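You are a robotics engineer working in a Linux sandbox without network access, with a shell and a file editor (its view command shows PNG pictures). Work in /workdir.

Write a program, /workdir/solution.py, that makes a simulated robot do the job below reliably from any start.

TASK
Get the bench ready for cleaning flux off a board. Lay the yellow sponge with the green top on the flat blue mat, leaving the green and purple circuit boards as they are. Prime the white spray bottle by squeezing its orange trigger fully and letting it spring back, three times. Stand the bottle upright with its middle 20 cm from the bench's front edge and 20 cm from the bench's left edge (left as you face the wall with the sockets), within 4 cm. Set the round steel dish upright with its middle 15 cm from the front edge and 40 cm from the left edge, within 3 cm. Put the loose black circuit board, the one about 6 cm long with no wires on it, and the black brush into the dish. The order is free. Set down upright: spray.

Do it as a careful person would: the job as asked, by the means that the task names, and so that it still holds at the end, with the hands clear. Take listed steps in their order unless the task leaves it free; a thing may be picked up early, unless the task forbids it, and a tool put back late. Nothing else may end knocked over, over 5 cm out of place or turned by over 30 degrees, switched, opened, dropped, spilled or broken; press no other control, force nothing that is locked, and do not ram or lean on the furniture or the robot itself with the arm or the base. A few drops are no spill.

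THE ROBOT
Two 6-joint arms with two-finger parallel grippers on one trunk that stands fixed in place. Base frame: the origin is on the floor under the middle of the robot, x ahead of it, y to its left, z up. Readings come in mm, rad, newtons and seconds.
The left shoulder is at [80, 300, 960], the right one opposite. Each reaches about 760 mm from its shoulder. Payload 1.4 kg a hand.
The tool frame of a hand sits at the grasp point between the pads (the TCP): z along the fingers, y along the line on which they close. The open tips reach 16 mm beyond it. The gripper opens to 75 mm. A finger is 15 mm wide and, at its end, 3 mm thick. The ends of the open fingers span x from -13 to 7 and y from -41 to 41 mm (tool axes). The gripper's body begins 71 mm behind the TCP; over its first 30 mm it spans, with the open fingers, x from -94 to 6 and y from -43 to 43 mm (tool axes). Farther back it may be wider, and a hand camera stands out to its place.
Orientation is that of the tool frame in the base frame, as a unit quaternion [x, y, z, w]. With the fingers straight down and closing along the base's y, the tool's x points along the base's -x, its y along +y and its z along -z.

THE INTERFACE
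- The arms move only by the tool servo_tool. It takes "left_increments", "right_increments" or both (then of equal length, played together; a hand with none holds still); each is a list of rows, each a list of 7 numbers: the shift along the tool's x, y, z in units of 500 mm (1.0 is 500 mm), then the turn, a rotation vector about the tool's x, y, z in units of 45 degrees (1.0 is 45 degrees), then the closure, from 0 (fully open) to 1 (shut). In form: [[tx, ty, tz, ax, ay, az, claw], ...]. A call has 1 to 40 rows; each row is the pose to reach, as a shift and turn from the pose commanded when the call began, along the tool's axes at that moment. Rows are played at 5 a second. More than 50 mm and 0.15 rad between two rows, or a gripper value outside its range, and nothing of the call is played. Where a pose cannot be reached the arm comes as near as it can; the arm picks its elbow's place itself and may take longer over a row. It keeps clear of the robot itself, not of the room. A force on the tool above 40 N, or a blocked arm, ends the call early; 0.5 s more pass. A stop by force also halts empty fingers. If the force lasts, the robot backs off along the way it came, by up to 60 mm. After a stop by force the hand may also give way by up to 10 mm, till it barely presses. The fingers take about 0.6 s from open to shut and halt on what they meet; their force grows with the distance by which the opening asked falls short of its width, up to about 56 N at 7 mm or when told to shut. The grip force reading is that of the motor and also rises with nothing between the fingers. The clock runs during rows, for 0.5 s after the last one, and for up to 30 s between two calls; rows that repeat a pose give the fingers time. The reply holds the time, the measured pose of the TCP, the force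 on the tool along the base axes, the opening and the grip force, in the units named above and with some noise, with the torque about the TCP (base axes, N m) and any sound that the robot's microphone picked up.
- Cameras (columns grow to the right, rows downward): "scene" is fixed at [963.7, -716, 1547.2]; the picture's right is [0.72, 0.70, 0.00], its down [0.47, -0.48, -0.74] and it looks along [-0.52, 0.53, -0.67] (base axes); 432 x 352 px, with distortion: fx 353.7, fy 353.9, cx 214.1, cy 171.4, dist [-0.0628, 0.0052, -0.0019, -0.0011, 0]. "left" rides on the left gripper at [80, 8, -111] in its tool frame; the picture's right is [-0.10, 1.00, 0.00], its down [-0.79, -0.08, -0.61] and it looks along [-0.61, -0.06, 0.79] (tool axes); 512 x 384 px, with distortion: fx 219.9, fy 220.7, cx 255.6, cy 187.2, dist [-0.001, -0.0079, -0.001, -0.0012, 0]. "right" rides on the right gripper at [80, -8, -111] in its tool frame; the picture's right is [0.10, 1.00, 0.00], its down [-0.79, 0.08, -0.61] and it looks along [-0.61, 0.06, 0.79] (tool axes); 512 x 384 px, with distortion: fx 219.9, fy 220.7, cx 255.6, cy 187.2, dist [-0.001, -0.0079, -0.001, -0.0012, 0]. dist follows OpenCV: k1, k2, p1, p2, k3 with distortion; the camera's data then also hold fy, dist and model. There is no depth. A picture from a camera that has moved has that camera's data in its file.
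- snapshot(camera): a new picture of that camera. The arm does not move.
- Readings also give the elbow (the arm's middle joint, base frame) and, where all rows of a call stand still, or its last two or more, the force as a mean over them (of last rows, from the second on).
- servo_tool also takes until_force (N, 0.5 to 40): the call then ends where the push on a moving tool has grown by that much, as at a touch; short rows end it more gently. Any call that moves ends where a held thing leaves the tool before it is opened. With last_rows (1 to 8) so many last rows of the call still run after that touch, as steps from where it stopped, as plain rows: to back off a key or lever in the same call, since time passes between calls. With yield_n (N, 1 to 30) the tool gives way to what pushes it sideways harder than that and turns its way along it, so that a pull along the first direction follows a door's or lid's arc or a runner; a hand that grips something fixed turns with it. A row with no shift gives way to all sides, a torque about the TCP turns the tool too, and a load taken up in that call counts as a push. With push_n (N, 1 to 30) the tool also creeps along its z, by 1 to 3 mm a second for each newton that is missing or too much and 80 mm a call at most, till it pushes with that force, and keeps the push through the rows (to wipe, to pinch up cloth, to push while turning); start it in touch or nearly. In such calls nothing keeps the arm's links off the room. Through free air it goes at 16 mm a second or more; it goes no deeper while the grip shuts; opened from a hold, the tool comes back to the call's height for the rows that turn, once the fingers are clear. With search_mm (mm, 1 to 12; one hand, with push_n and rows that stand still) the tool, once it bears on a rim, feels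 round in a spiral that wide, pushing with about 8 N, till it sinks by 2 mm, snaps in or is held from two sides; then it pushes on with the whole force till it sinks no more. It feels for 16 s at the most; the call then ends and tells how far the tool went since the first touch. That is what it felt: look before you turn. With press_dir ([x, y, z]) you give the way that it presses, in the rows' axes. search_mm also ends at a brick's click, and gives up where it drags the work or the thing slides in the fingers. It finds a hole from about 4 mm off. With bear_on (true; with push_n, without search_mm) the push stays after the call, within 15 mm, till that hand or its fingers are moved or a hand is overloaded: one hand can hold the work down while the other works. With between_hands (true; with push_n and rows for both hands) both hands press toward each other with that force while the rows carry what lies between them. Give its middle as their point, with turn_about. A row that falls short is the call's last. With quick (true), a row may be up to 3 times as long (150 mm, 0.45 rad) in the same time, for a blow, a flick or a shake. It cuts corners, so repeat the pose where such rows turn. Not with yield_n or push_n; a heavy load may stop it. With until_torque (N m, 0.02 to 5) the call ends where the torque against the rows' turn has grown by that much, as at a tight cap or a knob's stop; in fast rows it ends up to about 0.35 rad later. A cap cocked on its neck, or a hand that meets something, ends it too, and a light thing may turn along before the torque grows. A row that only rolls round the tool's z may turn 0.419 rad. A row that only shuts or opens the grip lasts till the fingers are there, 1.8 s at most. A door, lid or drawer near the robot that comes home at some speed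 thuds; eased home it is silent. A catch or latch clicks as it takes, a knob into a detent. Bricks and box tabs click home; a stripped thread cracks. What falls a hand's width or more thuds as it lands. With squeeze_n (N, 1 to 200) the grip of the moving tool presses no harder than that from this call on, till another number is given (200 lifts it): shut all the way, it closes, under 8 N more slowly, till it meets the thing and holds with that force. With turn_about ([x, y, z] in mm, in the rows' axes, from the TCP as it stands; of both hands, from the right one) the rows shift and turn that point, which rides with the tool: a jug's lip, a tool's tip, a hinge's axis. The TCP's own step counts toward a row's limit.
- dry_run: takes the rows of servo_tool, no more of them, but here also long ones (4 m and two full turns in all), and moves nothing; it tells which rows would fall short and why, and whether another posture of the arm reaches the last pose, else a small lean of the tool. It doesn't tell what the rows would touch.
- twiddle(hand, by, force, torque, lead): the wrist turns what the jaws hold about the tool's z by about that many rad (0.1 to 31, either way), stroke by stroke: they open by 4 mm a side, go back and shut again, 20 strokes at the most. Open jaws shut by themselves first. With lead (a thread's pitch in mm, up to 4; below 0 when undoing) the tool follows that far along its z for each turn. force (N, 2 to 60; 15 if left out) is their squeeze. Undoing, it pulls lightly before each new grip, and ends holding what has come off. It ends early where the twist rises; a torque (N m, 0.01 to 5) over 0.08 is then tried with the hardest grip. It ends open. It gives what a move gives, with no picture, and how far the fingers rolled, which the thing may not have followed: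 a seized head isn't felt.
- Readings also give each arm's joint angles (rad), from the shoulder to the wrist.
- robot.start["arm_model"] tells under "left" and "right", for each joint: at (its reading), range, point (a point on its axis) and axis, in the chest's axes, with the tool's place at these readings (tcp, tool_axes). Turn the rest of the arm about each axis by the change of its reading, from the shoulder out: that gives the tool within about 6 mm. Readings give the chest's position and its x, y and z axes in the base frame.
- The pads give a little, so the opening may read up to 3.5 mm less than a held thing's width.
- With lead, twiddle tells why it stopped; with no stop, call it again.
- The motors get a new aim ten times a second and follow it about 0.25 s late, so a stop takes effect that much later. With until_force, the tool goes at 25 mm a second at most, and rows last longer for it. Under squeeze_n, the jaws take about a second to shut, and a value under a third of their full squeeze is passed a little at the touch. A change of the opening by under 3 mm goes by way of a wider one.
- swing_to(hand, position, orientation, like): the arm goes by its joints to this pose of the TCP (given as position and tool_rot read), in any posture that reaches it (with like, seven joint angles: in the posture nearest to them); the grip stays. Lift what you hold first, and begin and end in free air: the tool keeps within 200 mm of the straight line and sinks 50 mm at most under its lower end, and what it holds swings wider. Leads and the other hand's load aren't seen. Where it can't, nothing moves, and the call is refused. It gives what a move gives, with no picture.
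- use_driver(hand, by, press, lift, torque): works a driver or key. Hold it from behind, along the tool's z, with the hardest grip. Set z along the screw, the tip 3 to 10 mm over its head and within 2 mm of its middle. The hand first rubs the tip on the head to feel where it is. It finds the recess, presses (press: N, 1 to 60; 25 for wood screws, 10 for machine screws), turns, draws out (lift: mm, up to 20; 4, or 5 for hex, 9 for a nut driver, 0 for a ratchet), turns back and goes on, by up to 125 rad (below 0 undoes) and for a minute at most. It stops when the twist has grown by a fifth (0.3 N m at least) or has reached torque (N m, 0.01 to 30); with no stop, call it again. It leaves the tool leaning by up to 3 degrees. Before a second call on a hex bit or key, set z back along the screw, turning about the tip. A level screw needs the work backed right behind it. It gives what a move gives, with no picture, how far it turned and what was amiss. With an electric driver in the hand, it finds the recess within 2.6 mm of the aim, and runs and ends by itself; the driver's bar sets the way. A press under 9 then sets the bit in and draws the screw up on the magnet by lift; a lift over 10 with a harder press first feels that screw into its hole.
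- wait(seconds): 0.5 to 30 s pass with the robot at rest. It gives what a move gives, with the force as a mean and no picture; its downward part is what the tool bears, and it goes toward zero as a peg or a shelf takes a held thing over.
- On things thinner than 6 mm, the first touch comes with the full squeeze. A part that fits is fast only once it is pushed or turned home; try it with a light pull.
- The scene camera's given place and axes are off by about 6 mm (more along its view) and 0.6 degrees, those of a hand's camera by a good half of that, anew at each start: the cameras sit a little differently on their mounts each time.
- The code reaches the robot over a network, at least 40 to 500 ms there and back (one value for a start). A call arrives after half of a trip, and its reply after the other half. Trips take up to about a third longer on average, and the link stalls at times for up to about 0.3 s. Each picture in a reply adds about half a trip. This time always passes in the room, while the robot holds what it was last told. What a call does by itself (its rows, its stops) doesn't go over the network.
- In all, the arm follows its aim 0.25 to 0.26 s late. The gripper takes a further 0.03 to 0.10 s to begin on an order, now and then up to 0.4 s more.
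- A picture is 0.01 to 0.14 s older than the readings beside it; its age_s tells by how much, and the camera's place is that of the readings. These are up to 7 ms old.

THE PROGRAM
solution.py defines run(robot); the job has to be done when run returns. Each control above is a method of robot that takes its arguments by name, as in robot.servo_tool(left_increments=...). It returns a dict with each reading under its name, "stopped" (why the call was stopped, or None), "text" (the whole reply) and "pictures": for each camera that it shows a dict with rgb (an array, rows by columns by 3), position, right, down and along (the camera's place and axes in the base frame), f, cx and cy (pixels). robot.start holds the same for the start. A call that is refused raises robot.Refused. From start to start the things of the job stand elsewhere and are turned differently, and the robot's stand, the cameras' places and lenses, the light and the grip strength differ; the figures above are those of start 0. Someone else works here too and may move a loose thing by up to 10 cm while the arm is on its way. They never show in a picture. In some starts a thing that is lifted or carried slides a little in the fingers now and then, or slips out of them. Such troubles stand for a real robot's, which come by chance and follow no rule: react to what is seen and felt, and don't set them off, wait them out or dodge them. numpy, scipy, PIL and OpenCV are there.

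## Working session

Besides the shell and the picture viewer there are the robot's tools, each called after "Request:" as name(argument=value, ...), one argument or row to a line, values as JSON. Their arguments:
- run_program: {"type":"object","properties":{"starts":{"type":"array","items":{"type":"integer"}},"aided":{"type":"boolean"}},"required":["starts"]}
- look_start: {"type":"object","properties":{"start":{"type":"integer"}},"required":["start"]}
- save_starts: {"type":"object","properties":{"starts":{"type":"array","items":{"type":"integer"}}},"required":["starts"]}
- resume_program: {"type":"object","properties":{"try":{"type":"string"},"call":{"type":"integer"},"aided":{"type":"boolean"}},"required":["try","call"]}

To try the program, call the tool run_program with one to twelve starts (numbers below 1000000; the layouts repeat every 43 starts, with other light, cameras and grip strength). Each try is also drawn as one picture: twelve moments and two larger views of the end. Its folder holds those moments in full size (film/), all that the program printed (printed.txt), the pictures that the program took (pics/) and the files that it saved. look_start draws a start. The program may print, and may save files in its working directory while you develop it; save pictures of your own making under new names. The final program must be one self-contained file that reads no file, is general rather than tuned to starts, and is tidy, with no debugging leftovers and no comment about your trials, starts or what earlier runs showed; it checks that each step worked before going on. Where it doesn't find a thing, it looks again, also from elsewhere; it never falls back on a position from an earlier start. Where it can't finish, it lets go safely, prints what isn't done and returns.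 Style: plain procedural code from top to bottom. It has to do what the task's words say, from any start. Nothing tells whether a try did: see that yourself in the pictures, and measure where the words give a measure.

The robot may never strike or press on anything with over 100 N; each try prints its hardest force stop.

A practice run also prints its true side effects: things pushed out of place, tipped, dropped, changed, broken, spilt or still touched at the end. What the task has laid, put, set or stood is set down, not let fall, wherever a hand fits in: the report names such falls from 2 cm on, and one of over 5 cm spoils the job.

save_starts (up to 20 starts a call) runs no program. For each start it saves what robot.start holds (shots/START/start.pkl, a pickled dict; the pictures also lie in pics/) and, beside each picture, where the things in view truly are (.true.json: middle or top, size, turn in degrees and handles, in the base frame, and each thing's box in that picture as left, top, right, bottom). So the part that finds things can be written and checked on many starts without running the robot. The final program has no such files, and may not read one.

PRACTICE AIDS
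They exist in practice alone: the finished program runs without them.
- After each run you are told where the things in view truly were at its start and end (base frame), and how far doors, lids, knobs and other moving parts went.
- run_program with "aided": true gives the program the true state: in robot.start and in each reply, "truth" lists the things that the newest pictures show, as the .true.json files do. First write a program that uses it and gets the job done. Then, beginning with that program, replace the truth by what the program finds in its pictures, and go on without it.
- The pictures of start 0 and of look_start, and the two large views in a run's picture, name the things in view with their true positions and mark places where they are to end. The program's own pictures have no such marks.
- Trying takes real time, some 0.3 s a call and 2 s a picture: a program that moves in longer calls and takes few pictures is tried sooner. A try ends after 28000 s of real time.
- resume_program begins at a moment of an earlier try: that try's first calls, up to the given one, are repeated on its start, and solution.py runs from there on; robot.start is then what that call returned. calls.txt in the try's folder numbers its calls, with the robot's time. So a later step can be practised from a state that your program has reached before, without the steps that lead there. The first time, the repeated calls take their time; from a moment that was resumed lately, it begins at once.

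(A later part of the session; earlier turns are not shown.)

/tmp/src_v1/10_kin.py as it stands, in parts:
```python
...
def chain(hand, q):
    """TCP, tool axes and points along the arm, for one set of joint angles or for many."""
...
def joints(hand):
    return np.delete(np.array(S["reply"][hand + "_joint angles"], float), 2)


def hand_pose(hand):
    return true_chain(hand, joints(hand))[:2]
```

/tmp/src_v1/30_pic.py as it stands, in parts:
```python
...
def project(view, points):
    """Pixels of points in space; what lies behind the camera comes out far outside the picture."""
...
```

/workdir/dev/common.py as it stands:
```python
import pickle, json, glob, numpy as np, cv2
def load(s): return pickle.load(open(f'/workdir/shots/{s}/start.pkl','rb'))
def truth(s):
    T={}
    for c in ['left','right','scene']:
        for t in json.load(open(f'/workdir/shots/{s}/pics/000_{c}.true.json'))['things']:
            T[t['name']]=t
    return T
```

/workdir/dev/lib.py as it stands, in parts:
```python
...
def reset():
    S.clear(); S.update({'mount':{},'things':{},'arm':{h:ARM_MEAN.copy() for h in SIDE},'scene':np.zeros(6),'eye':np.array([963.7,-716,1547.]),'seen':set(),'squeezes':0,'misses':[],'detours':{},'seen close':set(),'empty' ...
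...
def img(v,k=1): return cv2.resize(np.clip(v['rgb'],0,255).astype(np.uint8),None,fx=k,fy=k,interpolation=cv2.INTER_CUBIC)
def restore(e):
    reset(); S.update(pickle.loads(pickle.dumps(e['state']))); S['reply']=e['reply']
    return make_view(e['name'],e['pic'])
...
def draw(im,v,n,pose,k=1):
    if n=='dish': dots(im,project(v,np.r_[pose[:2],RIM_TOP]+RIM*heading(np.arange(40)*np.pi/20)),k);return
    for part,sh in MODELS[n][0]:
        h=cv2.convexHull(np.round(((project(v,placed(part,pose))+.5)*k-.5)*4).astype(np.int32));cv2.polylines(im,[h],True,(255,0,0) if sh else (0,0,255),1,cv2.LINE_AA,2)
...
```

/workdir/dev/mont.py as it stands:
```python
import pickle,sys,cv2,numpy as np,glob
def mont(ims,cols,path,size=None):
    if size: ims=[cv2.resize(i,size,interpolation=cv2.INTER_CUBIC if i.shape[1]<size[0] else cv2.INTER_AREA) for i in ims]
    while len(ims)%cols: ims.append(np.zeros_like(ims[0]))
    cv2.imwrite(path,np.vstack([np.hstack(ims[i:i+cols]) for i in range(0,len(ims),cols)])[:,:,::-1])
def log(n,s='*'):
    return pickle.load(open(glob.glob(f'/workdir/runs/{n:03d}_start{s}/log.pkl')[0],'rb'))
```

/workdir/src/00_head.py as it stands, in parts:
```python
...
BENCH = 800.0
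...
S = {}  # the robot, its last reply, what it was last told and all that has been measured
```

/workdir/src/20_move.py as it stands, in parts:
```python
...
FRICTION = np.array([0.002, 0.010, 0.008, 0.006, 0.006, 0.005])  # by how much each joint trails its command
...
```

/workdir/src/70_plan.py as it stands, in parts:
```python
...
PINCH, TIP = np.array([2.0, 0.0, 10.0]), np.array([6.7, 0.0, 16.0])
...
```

```bash
cd /workdir; echo "t hand n aim daim dq err lead trim lag"; awk '$1>=1209 && $1<1222' runs/013_start18/joints.txt | cut -c1-230; echo; awk '$1>=154 && $1<190' runs/013_start7/joints.txt | cut -c1-230; awk '$1>=154 && $1<190' runs/013_start7/trace.txt | cut -c1-200; echo;  awk '$1>=558 && $1<570' runs/013_start7/joints.txt | cut -c1-230; awk '$1>=558 && $1<570' runs/013_start7/trace.txt | cut -c1-200;echo; awk '$1>=139 && $1<148' runs/013_start14/joints.txt | cut -c1-230
```

```text
t hand n aim daim dq err lead trim lag
1209.3 r n2 [671,904,1025,-137,1427,58] [0,0,0,0,0,0] [0,-2,2,-1,5,2] [-1,5,-14,10,4,3] [2,10,-8,6,6,5] [1,9,-15,10,-6,0] [1.4,-0.1,1.2]
1211.8 r n8 [670,900,838,54,1426,58] [-1,-4,-187,191,-1,0] [0,11,-168,213,-2,-3] [0,20,5,32,3,0] [1,1,-8,6,5,5] [1,9,-15,10,-6,0] [-0.8,-1.3,-23.2]
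1213.0 r n2 [670,900,838,54,1426,58] [0,0,0,0,0,0] [0,-2,0,1,-1,-2] [0,18,5,33,2,-2] [1,1,-8,6,5,5] [0,-11,-20,-22,-9,-1] [-1.0,-1.4,-22.1]
1214.2 r n2 [670,900,838,54,1426,58] [0,0,0,0,0,0] [-2,0,-2,0,-2,2] [-2,18,3,33,0,0] [1,1,-8,6,5,5] [0,-29,-24,-55,-11,1] [-0.3,-2.1,-21.1]
1216.5 r n7 [503,957,685,160,1219,18] [-166,57,-153,106,-207,-40] [-164,51,-157,140,-210,-44] [1,12,-1,67,-3,-4] [-2,10,-8,6,-6,-5] [0,-29,-24,-55,-11,1] [-4.7,-2.0,-22.4]
1217.8 r n2 [503,957,685,160,1219,18] [0,0,0,0,0,0] [0,0,0,-54,-3,2] [1,12,-1,13,-6,-2] [-2,10,-8,6,-6,-5] [0,-41,-23,-120,-8,5] [-0.7,1.0,-10.8]
1219.0 r n2 [503,957,685,160,1219,18] [0,0,0,0,0,0] [-1,-4,7,-9,2,1] [0,8,6,4,-4,-1] [-2,10,-8,6,-6,-5] [-1,-53,-22,-120,-3,6] [-0.0,0.2,-9.3]
1221.2 r n7 [355,1012,578,230,1029,-24] [-149,55,-107,70,-189,-42] [-143,53,-136,87,-175,-36] [5,6,-23,21,11,5] [-2,10,-8,6,-6,-5] [-1,-53,-22,-120,-3,6] [-1.0,2.1,1.3]

154.0 r n2 [1200,1141,807,-305,2473,150] [0,0,0,0,0,0] [0,0,0,0,0,-4] [-3,4,-8,8,-2,-14] [-2,10,-8,6,-6,-5] [-4,11,-9,-2,3,-9] [1.9,-1.0,-0.4]
156.1 r n6 [1199,1115,728,-199,2472,150] [-1,-26,-80,106,-1,0] [-1,-4,-71,159,-7,9] [-3,26,0,61,-8,-5] [-2,-10,-8,6,-6,-5] [-4,11,-9,-2,3,-9] [0.2,-4.2,-28.1]
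157.3 r n2 [1199,1115,728,-199,2472,150] [0,0,0,0,0,0] [0,0,16,-44,2,-4] [-3,26,16,17,-6,-9] [-2,-10,-8,6,-6,-5] [-1,-15,-9,-63,11,-4] [1.0,-2.9,-27.3]
158.5 r n2 [1199,1115,728,-199,2472,150] [0,0,0,0,0,0] [0,-15,-7,-5,2,6] [-3,11,9,12,-4,-3] [-2,-10,-8,6,-6,-5] [1,-41,-26,-81,17,4] [1.1,-1.9,-13.5]
160.7 r n7 [1052,962,1034,-371,2351,125] [-147,-153,307,-172,-121,-25] [-145,-145,291,-160,-112,-23] [-1,19,-6,24,5,-1] [-2,-10,8,-6,-6,-5] [1,-41,-26,-81,17,4] [0.8,-1.9,-14.3]
162.4 r n2 [1054,974,1045,-284,2347,127] [2,12,11,87,-4,2] [3,-7,17,63,-9,3] [0,0,0,0,0,0] [0,0,0,0,0,0] [0,0,0,0,0,0] [0.0,0.0,0.0]
164.6 r n7 [908,863,1229,-479,2233,105] [-146,-111,184,-195,-114,-22] [-141,-87,206,-179,-120,-1] [5,24,22,16,-6,21] [-2,-10,8,-6,-6,-5] [0,0,0,0,0,0] [-4.8,0.4,-28.7]
166.3 r n2 [904,878,1258,-438,2224,110] [-4,15,29,41,-9,5] [-9,-9,7,25,-3,-16] [0,0,0,0,0,0] [0,0,0,0,0,0] [0,0,0,0,0,0] [0.0,0.0,0.0]
168.5 r n7 [774,753,1437,-586,2124,90] [-130,-125,179,-148,-100,-20] [-127,-101,198,-121,-109,-12] [3,24,19,27,-9,8] [-2,-10,8,-6,-6,-5] [0,0,0,0,0,0] [-4.7,-0.4,-29.3]
169.7 r n2 [774,753,1437,-586,2124,90] [0,0,0,0,0,0] [-4,-2,0,-1,6,-11] [-1,22,19,26,-3,-3] [-2,-10,8,-6,-6,-5] [-3,-24,-19,-27,9,-8] [-2.7,-3.8,-27.7]
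171.4 r n2 [773,759,1459,-510,2114,86] [-1,6,22,76,-10,-4] [0,-16,3,50,-7,-1] [0,0,0,0,0,0] [0,0,0,0,0,0] [0,0,0,0,0,0] [0.0,0.0,0.0]
173.6 r n7 [643,612,1689,-703,2019,77] [-130,-147,230,-193,-95,-9] [-120,-120,250,-171,-102,3] [10,27,20,22,-7,12] [-2,-10,8,-6,-6,-5] [0,0,0,0,0,0] [-7.1,3.2,-29.6]
175.3 r n2 [635,627,1714,-648,2012,84] [-8,15,25,55,-7,7] [-18,-12,5,33,0,-5] [0,0,0,0,0,0] [0,0,0,0,0,0] [0,0,0,0,0,0] [0.0,0.0,0.0]
177.5 r n7 [501,448,1963,-817,1902,64] [-134,-179,249,-169,-110,-20] [-131,-152,263,-130,-118,-16] [3,27,14,39,-8,4] [-2,-10,8,-6,-6,-5] [0,0,0,0,0,0] [-5.7,0.0,-29.7]
178.7 r n2 [501,448,1963,-817,1902,64] [0,0,0,0,0,0] [-3,-7,0,-2,12,-10] [0,20,14,37,4,-6] [-2,-10,8,-6,-6,-5] [-3,-27,-14,-39,8,-4] [-4.4,-3.8,-25.3]
180.4 r n2 [503,450,1984,-726,1902,61] [2,2,21,91,0,-3] [2,-18,7,54,-4,3] [0,0,0,0,0,0] [0,0,0,0,0,0] [0,0,0,0,0,0] [0.0,0.0,0.0]
182.6 r n7 [324,286,2209,-905,1750,49] [-179,-164,225,-179,-152,-12] [-177,-132,248,-161,-150,-2] [2,32,23,18,2,10] [-2,-10,8,-6,-6,-5] [0,0,0,0,0,0] [-5.9,-1.0,-29.9]
183.8 r n2 [324,286,2209,-905,1750,49] [0,0,0,0,0,0] [-7,-37,0,-5,-7,-7] [-5,-5,23,13,-5,3] [-2,-10,8,-6,-6,-5] [-2,-32,-23,-18,-2,-10] [-5.2,-3.5,-10.3]
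185.5 r n2 [321,291,2234,-826,1749,52] [-3,5,25,79,-1,3] [2,10,2,66,4,0] [0,0,0,0,0,0] [0,0,0,0,0,0] [0,0,0,0,0,0] [0.0,0.0,0.0]
188.0 r n6 [324,286,2209,-905,1750,49] [3,-5,-25,-79,1,-3] [4,-1,-2,-38,0,-10] [1,4,23,41,-1,-7] [2,-10,-8,-6,3,-5] [0,0,0,0,0,0] [-7.6,-2.3,-21.3]
189.7 r n2 [323,300,2225,-826,1749,45] [-1,14,16,79,-1,-4] [-2,10,-7,38,0,3] [0,0,0,0,0,0] [0,0,0,0,0,0] [0,0,0,0,0,0] [0.0,0.0,0.0]
154 grip True 32.60 59.00 [ 1.9 -1.  -0.4]
161   seg [  0.8  -1.9 -14.3] 32.60 [503. 230. 975.] bottle [504. 222. 927.] y97.0 t2
162 stopped: stopped in row 2 (right hand): the arm was blocked; the commanded pose is now the measured one
165   seg [ -4.8   0.4 -28.7] 32.60 [553. 167. 961.] bottle [551. 160. 913.] y96.0 t3
166 stopped: stopped in row 2 (right hand): the arm was blocked; the commanded pose is now the measured one
168   seg [ -4.7  -0.4 -29.3] 32.60 [588.  94. 960.] bottle [586.  87. 914.] y95.0 t4
171 stopped: stopped in row 2 (right hand): the arm was blocked; the commanded pose is now the measured one
174   seg [ -7.1   3.2 -29.6] 32.40 [598.  19. 960.] bottle [595.  12. 914.] y94.0 t4
175 stopped: stopped in row 2 (right hand): the arm was blocked; the commanded pose is now the measured one
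178   seg [ -5.7   0.  -29.7] 32.40 [592. -69. 960.] bottle [587. -77. 914.] y92.0 t5
180 stopped: stopped in row 2 (right hand): the arm was blocked; the commanded pose is now the measured one
183   seg [ -5.9  -1.  -29.9] 32.40 [ 572. -159.  959.] bottle [ 567. -165.  914.] y90.0 t5
186 stopped: stopped in row 2 (right hand): the arm was blocked; the commanded pose is now the measured one
186 carried False 32.40 [0. 0. 0.]

558.1 r n2 [454,1002,1097,191,1160,-332] [0,0,0,0,0,0] [-2,0,3,-12,0,-1] [0,2,-1,-16,2,-1] [2,10,-8,-6,6,5] [3,-2,11,-4,-1,-7] [3.0,1.1,1.2]
560.4 r n5 [453,969,1057,264,1160,-332] [-1,-33,-40,73,0,0] [2,-28,-26,90,4,-2] [3,7,13,1,6,-3] [1,-10,-8,6,5,4] [3,-2,11,-4,-1,-7] [-3.7,-1.5,-9.5]
561.6 r n2 [453,969,1057,264,1160,-332] [0,0,0,0,0,0] [0,-7,-11,-1,0,5] [3,0,2,0,6,2] [1,-10,-8,6,5,4] [1,-9,-1,-5,-7,-4] [-0.6,0.4,-1.0]
563.9 r n7 [582,1163,689,386,1319,-172] [129,195,-368,123,160,160] [127,178,-356,103,148,155] [1,-16,14,-19,-5,-3] [2,10,-8,6,6,5] [1,-9,-1,-5,-7,-4] [1.0,2.6,8.0]
565.1 r n2 [582,1163,689,386,1319,-172] [0,0,0,0,0,0] [0,21,-33,34,4,4] [1,5,-19,15,-1,1] [2,10,-8,6,6,5] [0,7,-15,14,-2,-1] [-0.1,1.1,2.5]
566.7 r n3 [622,1345,327,557,1372,-125] [40,182,-362,170,52,48] [38,143,-319,109,57,45] [-1,-34,24,-47,3,-1] [2,10,-8,6,6,5] [0,7,-15,14,-2,-1] [6.9,4.3,20.0]
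567.9 r n2 [622,1345,327,557,1372,-125] [0,0,0,0,0,0] [0,26,42,40,-3,2] [-1,-8,66,-7,0,1] [2,10,-8,6,6,5] [0,41,-39,61,-5,0] [-6.8,-5.7,-20.0]
569.1 r n2 [622,1345,327,557,1372,-125] [0,0,0,0,0,0] [0,66,-63,56,0,-2] [-1,58,3,49,0,-1] [2,10,-8,6,6,5] [1,49,-105,68,-5,-1] [-13.3,-11.1,-45.8]
558 grip True 44.50 3.40 [3.  1.1 1.2]
564   seg [1.  2.6 8. ] 37.70 [609.  96. 865.] sponge [628. 119. 848.] yNone tNone
567   seg [ 6.9  4.3 20. ] 37.70 [615. 122. 877.] sponge [616. 131. 821.] yNone tNone
569 carried False 37.70 [-13.3 -11.1 -45.8]

140.3 l n7 [234,625,1566,337,1463,-129] [-20,143,-224,57,123,207] [-19,144,-218,47,124,204] [0,-5,14,-12,-2,-9] [-2,10,-8,6,6,5] [1,-2,5,-6,-6,-4] [-1.4,0.2,-1.4]
142.4 l n7 [218,793,1239,496,1590,79] [-15,169,-327,159,127,208] [-12,164,-320,151,127,211] [4,-9,21,-20,-2,-6] [-2,10,-8,6,6,5] [1,-2,5,-6,-6,-4] [-1.1,-2.0,-0.4]
144.4 l n7 [205,1080,706,770,1716,292] [-14,286,-533,275,125,213] [-16,295,-543,292,119,211] [1,-1,11,-2,-9,-8] [-2,10,-8,6,6,5] [1,-2,5,-6,-6,-4] [-2.2,-1.5,-3.1]
145.4 l n2 [205,1080,706,770,1716,292] [0,0,0,0,0,0] [0,1,-36,16,14,9] [1,0,-25,14,5,1] [-2,10,-8,6,6,5] [0,-1,-6,-4,2,3] [2.3,-0.4,7.2]
146.5 l n2 [205,1080,706,770,1716,292] [0,0,0,0,0,0] [-2,13,38,-16,-2,0] [-1,13,13,-2,3,1] [-2,10,-8,6,6,5] [-1,-2,19,-17,-3,2] [-3.5,1.7,-11.5]
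147.7 l n2 [205,1080,706,770,1716,292] [0,0,0,0,0,0] [0,0,2,-2,2,0] [-1,13,15,-4,5,1] [-2,10,-8,6,6,5] [-1,-2,19,-17,-3,2] [-3.5,2.0,-11.9]
```

```bash
cd /workdir/dev; cat > j1.py <<'E'
from lib import *
import json,re
def rows(run):
    for d in sorted(glob.glob(f'/workdir/runs/{run:03d}_start*')):
        R=[]
        for l in open(d+'/joints.txt'):
            a=l.split();R.append(dict(t=float(a[0]),h=a[1],n=int(a[2][1:]),**{k:np.array(json.loads(x),float) for k,x in zip(('aim','daim','dq','err','lead','trim','lag'),a[3:])}))
        yield d,R
if __name__=='__main__':
  A=[];Z=[];M=[]
  for d,R in rows(13):
    for a,b in zip(R,R[1:]):
        if a['h']!=b['h'] or b['t']-a['t']>2.5 or np.abs(b['daim']).max()>0 or b['n']>4: continue
        dt=b['trim']-a['trim']
        if np.abs(b['trim'][3])>35 or np.abs(a['err']).max()>40: continue
        moved=np.abs(a['daim']).max()>0
        if np.abs(dt).max()==0:
            if moved: Z.append(np.r_[b['aim'][2],b['dq']])
        else: A.append(np.r_[b['aim'][2],moved,dt,b['dq'],a['lead'],np.linalg.norm(a['lag']),np.linalg.norm(b['lag']),a['n'],a['err']-a['lead']-a['trim'],b['err']-b['lead']-b['trim']])
  A=np.array(A);Z=np.array(Z);print(len(A),len(Z),'drift rms',Z[:,1:].std(0))
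  for lo,hi in((0,600),(600,900),(900,1300),(1300,3000)):
    for moved in (1,0):
        s=A[(A[:,0]>lo)&(A[:,0]<=hi)&(A[:,1]==moved)]
        print(lo,hi,moved,len(s),'lag before/after',np.percentile(s[:,20],[50,90]),np.percentile(s[:,21],[50,90]))
  for j in range(6):
    out=f'j{j}'
    for same in (1,-1):
        for lo,hi in((2,8),(8,16),(16,40)):
            s=A[(A[:,1]==1)&(np.sign(A[:,2+j])*np.sign(A[:,14+j])==same)&(np.abs(A[:,2+j])>=lo)&(np.abs(A[:,2+j])<hi)]
            if len(s)>3: r=s[:,8+j]*np.sign(s[:,2+j]);out+=f" | {same:+d} d{np.abs(s[:,2+j]).mean():.0f}: {r.mean():.0f}±{r.std():.0f} ({len(s)})"
    print(out)
  for j in range(6):
    out=f'e j{j}'
    for sg in(1,-1):
        s=A[(A[:,1]==1)&(A[:,14+j]*sg>0.9*1000*FRICTION[j])]
        out+=f" | dir{sg:+d} after move {s[:,23+j].mean():.0f}±{s[:,23+j].std():.0f} after settle {s[:,29+j].mean():.0f}±{s[:,29+j].std():.0f}"
    print(out)
E
python3 j1.py
```

```text
695 125 drift rms [0.7  1.74 3.27 5.9  2.61 1.61]
0 600 1 7 lag before/after [ 7.7  10.78] [2.92 5.05]
0 600 0 11 lag before/after [3.26 9.64] [3.05 6.44]
600 900 1 80 lag before/after [ 4.88 29.75] [ 3.05 27.11]
600 900 0 66 lag before/after [4.04 6.28] [2.8 5.6]
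900 1300 1 136 lag before/after [ 4.3  14.06] [2.4  6.52]
900 1300 0 115 lag before/after [2.96 5.68] [2.44 5.33]
1300 3000 1 158 lag before/after [ 4.09 10.  ] [2.35 5.51]
1300 3000 0 122 lag before/after [2.73 5.07] [2.18 3.92]
j0 | +1 d3: 4±2 (117) | +1 d8: 12±3 (5) | -1 d3: 1±1 (87)
j1 | +1 d4: 5±4 (102) | +1 d11: 13±6 (98) | +1 d23: 18±9 (47) | -1 d4: -0±2 (51) | -1 d11: 1±2 (16) | -1 d21: 1±2 (13)
j2 | +1 d4: 7±6 (80) | +1 d11: 15±8 (70) | +1 d22: 23±12 (38) | -1 d5: 1±4 (63) | -1 d11: 4±8 (54) | -1 d21: 11±12 (44)
j3 | +1 d4: 7±6 (81) | +1 d11: 14±8 (59) | +1 d20: 18±14 (18) | -1 d4: 2±6 (70) | -1 d11: 8±7 (50) | -1 d23: 4±18 (50)
j4 | +1 d4: 5±4 (92) | +1 d9: 9±5 (30) | +1 d18: 22±8 (9) | -1 d4: 1±2 (126) | -1 d10: 4±4 (22) | -1 d24: 6±4 (5)
j5 | +1 d4: 5±4 (100) | +1 d10: 11±5 (33) | -1 d4: 2±2 (113) | -1 d10: 6±4 (18)
e j0 | dir+1 after move -3±2 after settle -2±3 | dir-1 after move 3±2 after settle 2±3
e j1 | dir+1 after move -11±8 after settle -7±11 | dir-1 after move 23±10 after settle 25±16
e j2 | dir+1 after move -0±11 after settle 5±14 | dir-1 after move 14±10 after settle 10±14
e j3 | dir+1 after move -0±12 after settle 9±23 | dir-1 after move 8±8 after settle 5±12
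e j4 | dir+1 after move -8±12 after settle -6±12 | dir-1 after move 6±9 after settle 3±10
e j5 | dir+1 after move -5±4 after settle -3±5 | dir-1 after move 5±7 after settle 4±8
```

```bash
cd /workdir/dev; cat > j2.py <<'E'
from j1 import *
for d,R in rows(13):
    tr=open(d+'/trace.txt').read().split('\n');cur=None;cnt=0
    for l in tr:
        a=l.split()
        if len(a)<2: continue
        if a[1]=='move': cur=a[2];tilt=a[-3];w=a[-2]
        if a[1]=='grip': t0=float(a[0])
        if a[1]=='carried' and cur=='bottle' and cnt<1:
            cnt+=1;t1=float(a[0]);print(d[-7:],tilt,w,a[2])
            for r in R:
                if t0+0.6<r['t']<t1+0.6 and (r['t']<t0+7.5 or r['t']>t1-0.7):
                    e=r['err']-r['lead']-r['trim'];print('    ',r['n'],r['aim'][1:4].astype(int),'e',e[1:5].astype(int),'dq',r['dq'][1:4].astype(int),'lagz',r['lag'][2])
E
python3 j2.py | head -75
```

```text
_start1 0.80 22 True
     6 [ 384 1268  808] e [18 32 38 13] dq [  42 -140  189] lagz -26.2
     2 [ 384 1268  808] e [47 33 54 30] dq [ -2 -19 -26] lagz -15.8
     2 [ 384 1268  808] e [49 23 64 34] dq [-26 -11  -5] lagz 1.3
     7 [ 278 1432  637] e [51  7 86  1] dq [-124  164 -161] lagz 8.9
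     2 [ 278 1432  637] e [33 17 83  3] dq [ -2  21 -24] lagz 4.5
     2 [ 603  889 1242] e [ 28  18  38 -45] dq [ 1 28 -9] lagz -5.1
start14 1.40 22 False
     6 [970 753  -3] e [ 6 33 24  0] dq [  21 -108  162] lagz -29.8
     2 [970 753  -3] e [26 36 76  3] dq [  1 -21  25] lagz -26.1
     2 [970 753  -3] e [ 47  36 104  13] dq [  0  -4 -25] lagz -19.5
     7 [999 691  70] e [18 51 82 25] dq [  0 -47  51] lagz -2.2
     2 [1146  394  264] e [74  5 94 31] dq [ -7  26 -30] lagz -15.3
start18 1.40 22 True
     6 [1040  625  174] e [15 23 23  8] dq [  47 -153  174] lagz -30.8
     2 [1040  625  174] e [40 35 62 18] dq [  0 -11  18] lagz -29.2
     2 [1040  625  174] e [64 47 90 22] dq [  0   0 -11] lagz -27.0
     7 [1053  600  196] e [ 75 -10 116  18] dq [ 24 -82  48] lagz -14.1
     2 [1082  544  226] e [ 34  22 111  14] dq [ 14 -30  26] lagz 7.2
start22 1.35 31 True
     6 [ 254 2095 -588] e [39 34 37  4] dq [-50 -35 171] lagz -32.6
     2 [ 254 2095 -588] e [40 52 96  7] dq [-28  -1  12] lagz -20.9
     2 [ 254 2095 -588] e [ 42  36 126   7] dq [  2 -35 -28] lagz -0.9
     7 [ 266 2083 -596] e [ 18  41 120  -4] dq [  8  -7 -21] lagz 1.3
start24 1.40 22 True
     6 [877 920 -13] e [23 19 64 -5] dq [  1 -94 187] lagz -27.6
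     2 [877 920 -13] e [ 35  34 103 -15] dq [  0  -5 -21] lagz -21.4
     2 [877 920 -13] e [ 45  32 110 -15] dq [ -1 -16 -31] lagz -7.4
     7 [ 763 1019  -16] e [ 61  22 116  -6] dq [-98 105  -9] lagz -18.7
     2 [ 191 2002 -457] e [ 43 118 -82  -8] dq [ 0 -7  7] lagz -0.4
start26 1.00 22 False
     6 [ 205 1651  257] e [25  5  3 -6] dq [  -4 -106  133] lagz -7.1
_start3 1.40 22 True
     6 [1024  652  131] e [10 30 25  5] dq [  39 -139  174] lagz -29.3
     2 [1024  652  131] e [30 41 69 11] dq [  0 -11  13] lagz -26.8
     2 [1024  652  131] e [45 53 92 17] dq [ -4   0 -21] lagz -20.1
     7 [ 791 1079  -51] e [59 29 99 13] dq [-239  419 -187] lagz -10.5
     2 [ 676 1274 -113] e [55 30 93 15] dq [ 0 12 -7] lagz -0.2
_start4 1.20 22 True
     6 [ 363 1481  634] e [21 33 32 43] dq [   0 -103  176] lagz -20.3
     2 [ 363 1481  634] e [33 36 49 60] dq [  0 -18 -17] lagz -9.6
     2 [ 363 1481  634] e [39 28 57 65] dq [ -5 -12  -9] lagz -1.2
     7 [ 448 1392  489] e [11 39 66 38] dq [  77  -78 -148] lagz 1.1
     2 [ 519 1298  461] e [20 38 65 35] dq [  2 -14   0] lagz -0.4
_start5 1.35 31 True
     6 [ 389 1901 -493] e [35 28 30  2] dq [-37 -35 148] lagz -29.5
     2 [ 389 1901 -493] e [56 36 95  9] dq [-7 -9 28] lagz -27.8
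     2 [ 389 1901 -493] e [ 54  34 119  15] dq [-23 -10 -41] lagz -3.1
     7 [ 258 2090 -573] e [ 55  17 123 -10] dq [-130  188  -88] lagz -1.6
     2 [ 231 2126 -586] e [ 50  24 136   3] dq [0 0 0] lagz -2.0
_start6 0.80 22 True
     6 [ 218 1499  710] e [16 33 44 -5] dq [  25 -115  187] lagz -25.2
     2 [ 218 1499  710] e [ 40  32  65 -16] dq [ -2 -23 -30] lagz -12.4
     2 [ 218 1499  710] e [ 40  30  65 -16] dq [-23   0 -21] lagz 0.5
     7 [ 143 1601  632] e [43 14 86 -3] dq [-92 102 -69] lagz 6.9
     2 [ 143 1601  632] e [27 17 86  0] dq [ 1  5 -9] lagz 5.7
     3 [ 137 1610  624] e [24 23 75  9] dq [  1   9 -14] lagz 0.3
_start7 1.50 31 False
     6 [1115  728 -199] e [25 17 57 -5] dq [ -4 -71 159] lagz -28.1
     2 [1115  728 -199] e [ 51  33  74 -11] dq [  0  16 -44] lagz -27.3
     2 [1115  728 -199] e [ 62  43  87 -15] dq [-15  -7  -5] lagz -13.5
     7 [ 962 1034 -371] e [ 70  12 111  -6] dq [-145  291 -160] lagz -14.3
     2 [ 291 2234 -826] e [0 0 0 0] dq [10  2 66] lagz 0.0
_start9 0.80 22 True
     6 [-136 1867  775] e [  9  35  39 -13] dq [   5 -113  183] lagz -14.8
     2 [-136 1867  775] e [ 13  29  63 -32] dq [  3 -31 -24] lagz -2.2
     2 [-136 1867  775] e [ 18  22  70 -30] dq [  2   0 -16] lagz -0.2
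     7 [ 204 1512  777] e [ 15  41  50 -19] dq [ 337 -336  -18] lagz -3.4
     5 [ 456 1172  858] e [ 23  25  58 -15] dq [ 260 -356   89] lagz -2.3
     2 [ 456 1172  858] e [ 33  23  59 -19] dq [0 0 6] lagz -3.9
     2 [ 456 1172  858] e [ 41  26  54 -22] dq [-2  6 -6] lagz -4.4
```

```bash
cd /workdir/dev; cat > j3.py <<'E'
from j1 import *
reset()
def arms(h,q):
    z=chain(h,q+np.vstack([np.zeros(6),1e-3*np.eye(6)]))[0][:,2];return (z[0]-z[1:])/1e-3
D={'free':[],'bottle':[],'dish':[]}
for k,(d,R) in enumerate(rows(13)):
    tr=open(d+'/trace.txt').read().split('\n');spans=[];cur=None
    print(d[-7:],[l[:60] for l in tr if 'stopped' in l][:2])
    for l in tr:
        a=l.split()
        if len(a)<2: continue
        if a[1]=='move': cur=a[2]
        if a[1]=='grip': t0=float(a[0])
        if a[1]=='carried': spans.append([t0,float(a[0]),float(a[0])+25,cur if a[2]=='True' else 'bad'])
    stops=[float(l.split()[0]) for l in tr if 'stopped' in l]
    for r in R:
        if any(0<r['t']-t+1<70 for t in stops): continue
        kind='free'
        for t0,t1,t2,c in spans:
            if t0<r['t']<t2: kind=c if t0+5<r['t']<t1+0.5 and c in D and r['lag'][2]>-15 else None
        if kind is None or (kind=='free' and np.abs(r['daim']).max()==0) or np.abs(r['err']).max()>60: continue
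        h={'l':'left','r':'right'}[r['h']]
        D[kind].append(np.r_[k,r['err']-r['lead']-r['trim'],r['lead']/FRICTION/1000,arms(h,r['aim']/1000)/100,r['daim'],h=='left'])
for kind,A in D.items():
    A=np.array(A);print(kind,len(A))
    for j in range(6):
        s=A[(np.abs(A[:,7+j])>0.9)&((np.abs(A[:,19+j])>30)|(kind!='free'))];e,d,M=s[:,1+j],s[:,7+j],s[:,13+j]
        X=np.c_[-d,-d*np.abs(M),1+0*d,M] if kind=='free' else np.c_[-d,M]
        if j in(0,5) : X=np.c_[-d,1+0*d]
        c=np.linalg.lstsq(X,e,rcond=None)[0];r=e-X@c
        per=[np.mean(-(d*e)[s[:,0]==k]-np.mean(-d[s[:,0]==k])*np.mean(e[s[:,0]==k])) for k in range(12)] if kind=='free' else ''
        print(' j',j,len(s),c,'res',r.std().round(1),np.round(per) if kind=='free' else '')
E
python3 j3.py; cd ..; grep -hE -A6 "move bottle" runs/013_start*/trace.txt >/dev/null; for s in 1 3 4 5 6 9 22 24; do awk '/move /{c=$3} c=="bottle" && /above|down|opened/{printf "%s ", substr($0,index($0,$2))} /prime/{c=""} END{print ""}' runs/013_start$s/trace.txt | cut -c1-170; done
```

```text
_start1 []
start14 ['1356 stopped: stopped in row 7 (left hand): the held thing l', '1522 stopped: stopped in row 2 (right hand): the arm was blo']
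start18 ['1228 stopped: stopped in row 7 (right hand): the held thing ']
start22 []
start24 ['199 stopped: stopped in row 7 (right hand): the arm was bloc', '337 stopped: stopped in row 2 (right hand): the held thing l']
start26 []
_start3 []
_start4 []
_start5 ['957 stopped: stopped in row 2 (right hand): the arm was bloc']
_start6 []
_start7 ['162 stopped: stopped in row 2 (right hand): the arm was bloc', '166 stopped: stopped in row 2 (right hand): the arm was bloc']
_start9 []
free 1180
 j 0 986 [2.51 0.67] res 4.4 [2. 2. 3. 3. 4. 2. 2. 3. 2. 2. 3. 2.]
 j 1 1100 [-0.12  2.63 -1.7   0.63] res 6.6 [8. 7. 8. 7. 8. 8. 7. 8. 6. 4. 8. 7.]
 j 2 1063 [6.96 0.04 1.56 0.12] res 11.8 [ 9.  6.  6.  7.  7.  8.  7.  6.  7.  6.  7. 10.]
 j 3 1068 [ 3.75  1.86 -1.19  0.88] res 8.0 [4. 3. 6. 6. 6. 6. 6. 7. 6. 4. 6. 6.]
 j 4 756 [ 4.2   3.02 -0.27  1.14] res 3.5 [6. 3. 5. 6. 7. 5. 6. 5. 5. 5. 5. 6.]
 j 5 758 [4.6  0.48] res 4.7 [3. 5. 4. 4. 4. 5. 3. 5. 3. 3. 4. 4.]
bottle 88
 j 0 88 [ 1.86 -0.84] res 2.4 
 j 1 88 [11.3   6.85] res 12.7 
 j 2 88 [4.83 7.55] res 13.3 
 j 3 87 [ 3.65 53.97] res 10.2 
 j 4 88 [ 4.89 49.14] res 4.8 
 j 5 86 [ 3.4  -0.38] res 3.9 
dish 35
 j 0 35 [1.87 0.47] res 2.0 
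 j 1 35 [14.82  4.5 ] res 5.5 
 j 2 35 [6.2  5.74] res 9.7 
 j 3 33 [-1.31 58.97] res 8.0 
 j 4 35 [17.18 36.74] res 4.5 
 j 5 35 [1.22 0.72] res 4.3 
above [ 0.1 -0.5 -6.5] [ 0.7  0.4 -5.5] down [ -3.2   1.5 -19.2] [ 5.9 -4.7  2.7] opened [  5.9   0.4 -11.5] [ 3.9 -2.7  1.7] 
above [-1.5 -0.3  5.7] [ 1.6  0.4 -3. ] down [  0.3   1.6 -17.2] [ 0.3 -0.1  0.1] opened [ 5.8  3.8 -1.9] [-0.8  1.1 -1.7] 
above [ 0.5 -0.1  0.5] [ 5.7  2.  -1.7] down [  3.4   0.2 -21.4] [4.5 1.2 0.6] opened [  7.7  -2.2 -13.9] [ 1.6  0.4 -0.6] 
above [-0.   0.2  6.5] [ 0.6 -0.1 -2.2] down [  0.8   0.3 -21.4] [ 0.5 -0.1 -0.6] opened [ 4.9 -1.6 -8.3] [ 0.   0.  -3.1] above [-0.1  1.3  9.1] [ 2.5  3.4 -3.5] down [ 
above [-0.2 -0.2 -1.5] [ 1.7 -0.4 -2.6] down [  2.4   0.5 -21.4] [ 3.6 -1.9  1.9] opened [15.8 -0.3 -9.1] [ 3.  -0.8  0.5] above [-0.6 -0.8 -4.8] [ 6.6 -0.9 -3.4] down [ 
above [-1.5  0.1 -3.3] [ 1.8 -0.4 -4.6] down [ -2.5   1.1 -22.3] [ 5.5 -3.6  1.3] opened [  8.4  -1.  -14.3] [ 2.4 -0.8 -0.8] 
above [ 1.2 -0.  -0.5] [ 1.1  0.4 -2.5] down [  4.5   0.3 -22.9] [-0.3  0.9  0.3] opened [  7.   -1.5 -15.7] [ 0.1 -0.4 -2.6] 
opened [ -0.3  -0.1 -10.1] [4.3 5.  0.4] above [ 2.2 -0.5  4.1] [-2.2  0.  -4.3] down [ 5.5  0.9 -3.5] [-0.4 -1.   0.7] opened [10.3  1.1 14.9] [-0.6  0.3 -0.3] opened [ 
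```

```bash
cd /workdir/dev; cat > show.py <<'E'
from lib import *
# python3 show.py run start:index[:thing] ...
run=int(sys.argv[1]);ims=[]
for a in sys.argv[2:]:
    a=a.split(':');L=log(run,int(a[0]));e=L[int(a[1])];v=restore(e);T={t['name']:t for t in e['truth'] or []}
    im=cv2.resize(img(v),(512,384)) if v['name']=='scene' and len(a)<3 else img(v)
    if len(a)>2:
        n=a[2];p=S['things'].get(n);c=project(v,np.r_[p[:2],BENCH+(185 if n=='bottle' else 15)]);k=2 if v['name']!='scene' else 4
        im=img(v,k);draw(im,v,n,p,k);w,h=200,150
        x,y=np.clip((c*k).astype(int),[w,h],[im.shape[1]-w,im.shape[0]-h]);im=im[y-h:y+h,x-w:x+w].copy()
    im=cv2.resize(im,(400,300),interpolation=cv2.INTER_AREA);cv2.putText(im,':'.join(a[:2])+' '+str(e['tag']),(3,14),0,0.45,(255,0,255));ims.append(im)
while len(ims)%3: ims.append(0*ims[0])
cv2.imwrite('a.png',np.vstack([np.hstack(ims[i:i+3]) for i in range(0,len(ims),3)])[...,::-1])
E
cat > tags.py <<'E'
from lib import *
L=log(int(sys.argv[1]),int(sys.argv[2]));lo,hi=map(float,sys.argv[3:5])
print(' '.join(f"{i}@{e['reply']['t']:.0f}:{e['name'][0]}:{e['tag']}," for i,e in enumerate(L) if lo<=e['reply']['t']<=hi))
E
python3 tags.py 13 22 105 300; python3 tags.py 13 14 110 200; python3 tags.py 13 18 410 420;python3 tags.py 13 18 555 565; python3 tags.py 13 5 225 240;  python3 tags.py 13 5 530 580
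```

```text
22@110:r:hover 0.6 sponge, 23@115:r:hover 0 sponge, 24@135:r:held sponge, 25@152:r:left sponge, 26@158:s:review, 27@175:r:hover 0.6 sponge, 28@181:r:hover 0 sponge, 29@210:r:held sponge, 30@223:r:left sponge, 31@233:s:review, 32@244:l:hover 0.6 sponge, 33@249:l:hover 0 sponge, 34@280:l:held sponge, 35@296:l:left sponge,
22@115:l:hover 0.6 sponge, 23@120:l:hover 0 sponge, 24@146:l:held sponge, 25@160:l:left sponge, 26@166:s:review, 27@182:l:search, 28@199:l:hover 0.6 sponge,
48@416:r:held board,
59@557:r:inside, 60@562:r:hover 0.6 brush,
33@229:l:search, 34@237:l:hover 0.6 bottle,
66@538:r:hover 0.6 brush, 67@548:s:review, 68@557:l:search, 69@565:l:inside, 70@577:r:hover 0.6 brush,
```

```bash
cd /workdir/dev; python3 show.py 13 22:33:sponge 22:34 22:26:sponge 14:26:sponge 14:27:sponge 18:48 18:60:brush 5:34:bottle 5:66:brush 5:70:brush 5:67 22:25
```

```text
(no output)
```

View /workdir/dev/a.png

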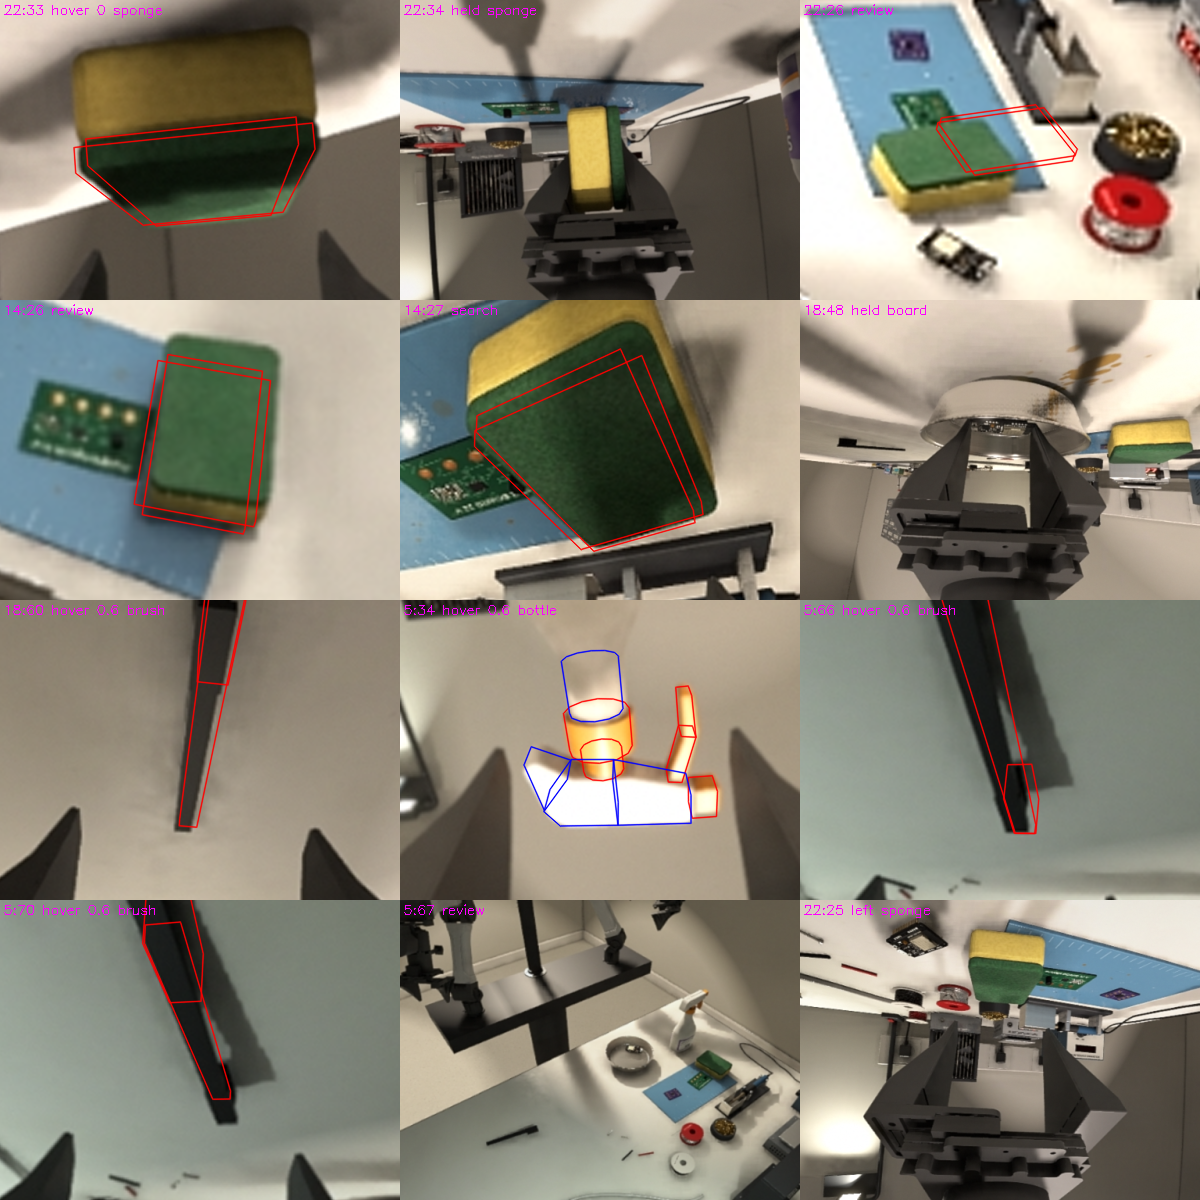

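```bash
cd /workdir/dev; cat > s1.py <<'E'
from lib import *
run=int(sys.argv[1])
for d in sorted(glob.glob(f'/workdir/runs/{run:03d}_start*')):
    s=int(d.split('start')[1]);L=log(run,s);tr=[l.split() for l in open(d+'/trace.txt')];c=0
    for i,e in enumerate(L):
        if e['tag']=='held sponge':
            c+=1
            if c>6: break
            restore(e);h=e['name'];T={t['name']:t for t in e['truth']};p,R=hand_pose(h);t=T.get('sponge')
            g=[a for a in tr if a[1]=='grip' and float(a[0])<e['reply']['t']][-1]
            T0={t['name']:t for t in L[i-1]['truth']};T1={t['name']:t for t in L[i+1]['truth']}
            if t is None: print(s,i,'no truth');continue
            f=R[:,2]*[1,1,0];f/=np.linalg.norm(f);rel=np.array(t['centre'])-(p+R@TIP)
            print(s,i,h[0],f"tilt {np.arccos(-R[2,2]):.2f} w {g[3]}->{e['reply'][h+'_grip_width']} F{g[4]} ahead {rel@f:.0f} side {rel@R[:,1]:.0f} up {rel[2]:.0f} height {2*(t['top_z']-t['centre'][2]):.0f} end z {T1['sponge']['centre'][2] if 'sponge' in T1 else ''}")
E
python3 s1.py 13
```

```text
1 24 l tilt 0.69 w 48.70->53.4 F4.40 ahead 2 side -1 up 2 height 34 end z 820.0
14 24 l tilt 0.53 w 48.80->47.7 F4.10 ahead 1 side -8 up -1 height 38 end z 820.0
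14 33 l tilt 0.80 w 53.00->49.3 F4.30 ahead 7 side 1 up 3 height 34 end z 816.0
14 38 l tilt 0.87 w 52.60->52.6 F5.00 ahead 13 side 2 up 4 height 34 end z 816.0
14 43 l tilt 0.80 w 51.90->51.8 F4.50 ahead 9 side -6 up 2 height 34 end z 820.0
14 49 l tilt 0.70 w 53.70->47.8 F4.30 ahead -5 side -3 up 1 height 36 end z 822.0
14 55 l tilt 0.80 w 51.40->51.5 F5.30 ahead -1 side -8 up 6 height 34 end z 826.0
18 24 l tilt 0.80 w 51.70->51.7 F4.20 ahead -9 side -3 up 4 height 34 end z 820.0
22 24 r tilt 0.87 w 47.00->45.6 F4.60 ahead 13 side -7 up 0 height 36 end z 820.0
22 29 r tilt 0.87 w 46.50->46.5 F4.30 ahead 28 side -9 up 5 height 36 end z 816.0
22 34 l tilt 0.87 w 28.20->28.2 F4.40 ahead 0 side -7 up 22 height 64 end z 837.0
24 34 l tilt 0.87 w 48.90->45.6 F4.50 ahead 15 side -9 up -0 height 36 end z 820.0
26 24 r tilt 0.70 w 46.80->43.5 F4.50 ahead 30 side 2 up 0 height 38 end z 820.0
26 30 r tilt 0.88 w 43.10->42.8 F5.60 ahead -7 side -5 up -3 height 36 end z 816.0
26 35 l tilt 0.80 w 53.30->50.4 F4.10 ahead -3 side -5 up 3 height 34 end z 820.0
3 24 l tilt 0.70 w 48.60->45.4 F3.70 ahead -9 side -2 up -1 height 36 end z 820.0
4 24 l tilt 0.87 w 49.60->49.3 F4.20 ahead -13 side -1 up 2 height 36 end z 820.0
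5 24 l tilt 0.80 w 51.70->48.0 F4.80 ahead -0 side -4 up 1 height 36 end z 820.0
6 30 l tilt 0.70 w 51.10->48.1 F4.50 ahead -10 side 3 up -0 height 36 end z 820.0
7 39 r tilt 0.87 w 51.00->47.6 F4.60 ahead -8 side 3 up 2 height 36 end z 820.0
7 45 r tilt 0.76 w 44.50->37.7 F3.40 ahead 25 side 0 up 27 height 38 end z 820.0
7 51 r tilt 0.86 w 47.30->44.2 F3.70 ahead 6 side 2 up -1 height 36 end z 820.0
9 24 l tilt 0.80 w 52.00->48.6 F4.80 ahead -2 side -9 up 4 height 34 end z 820.0
```

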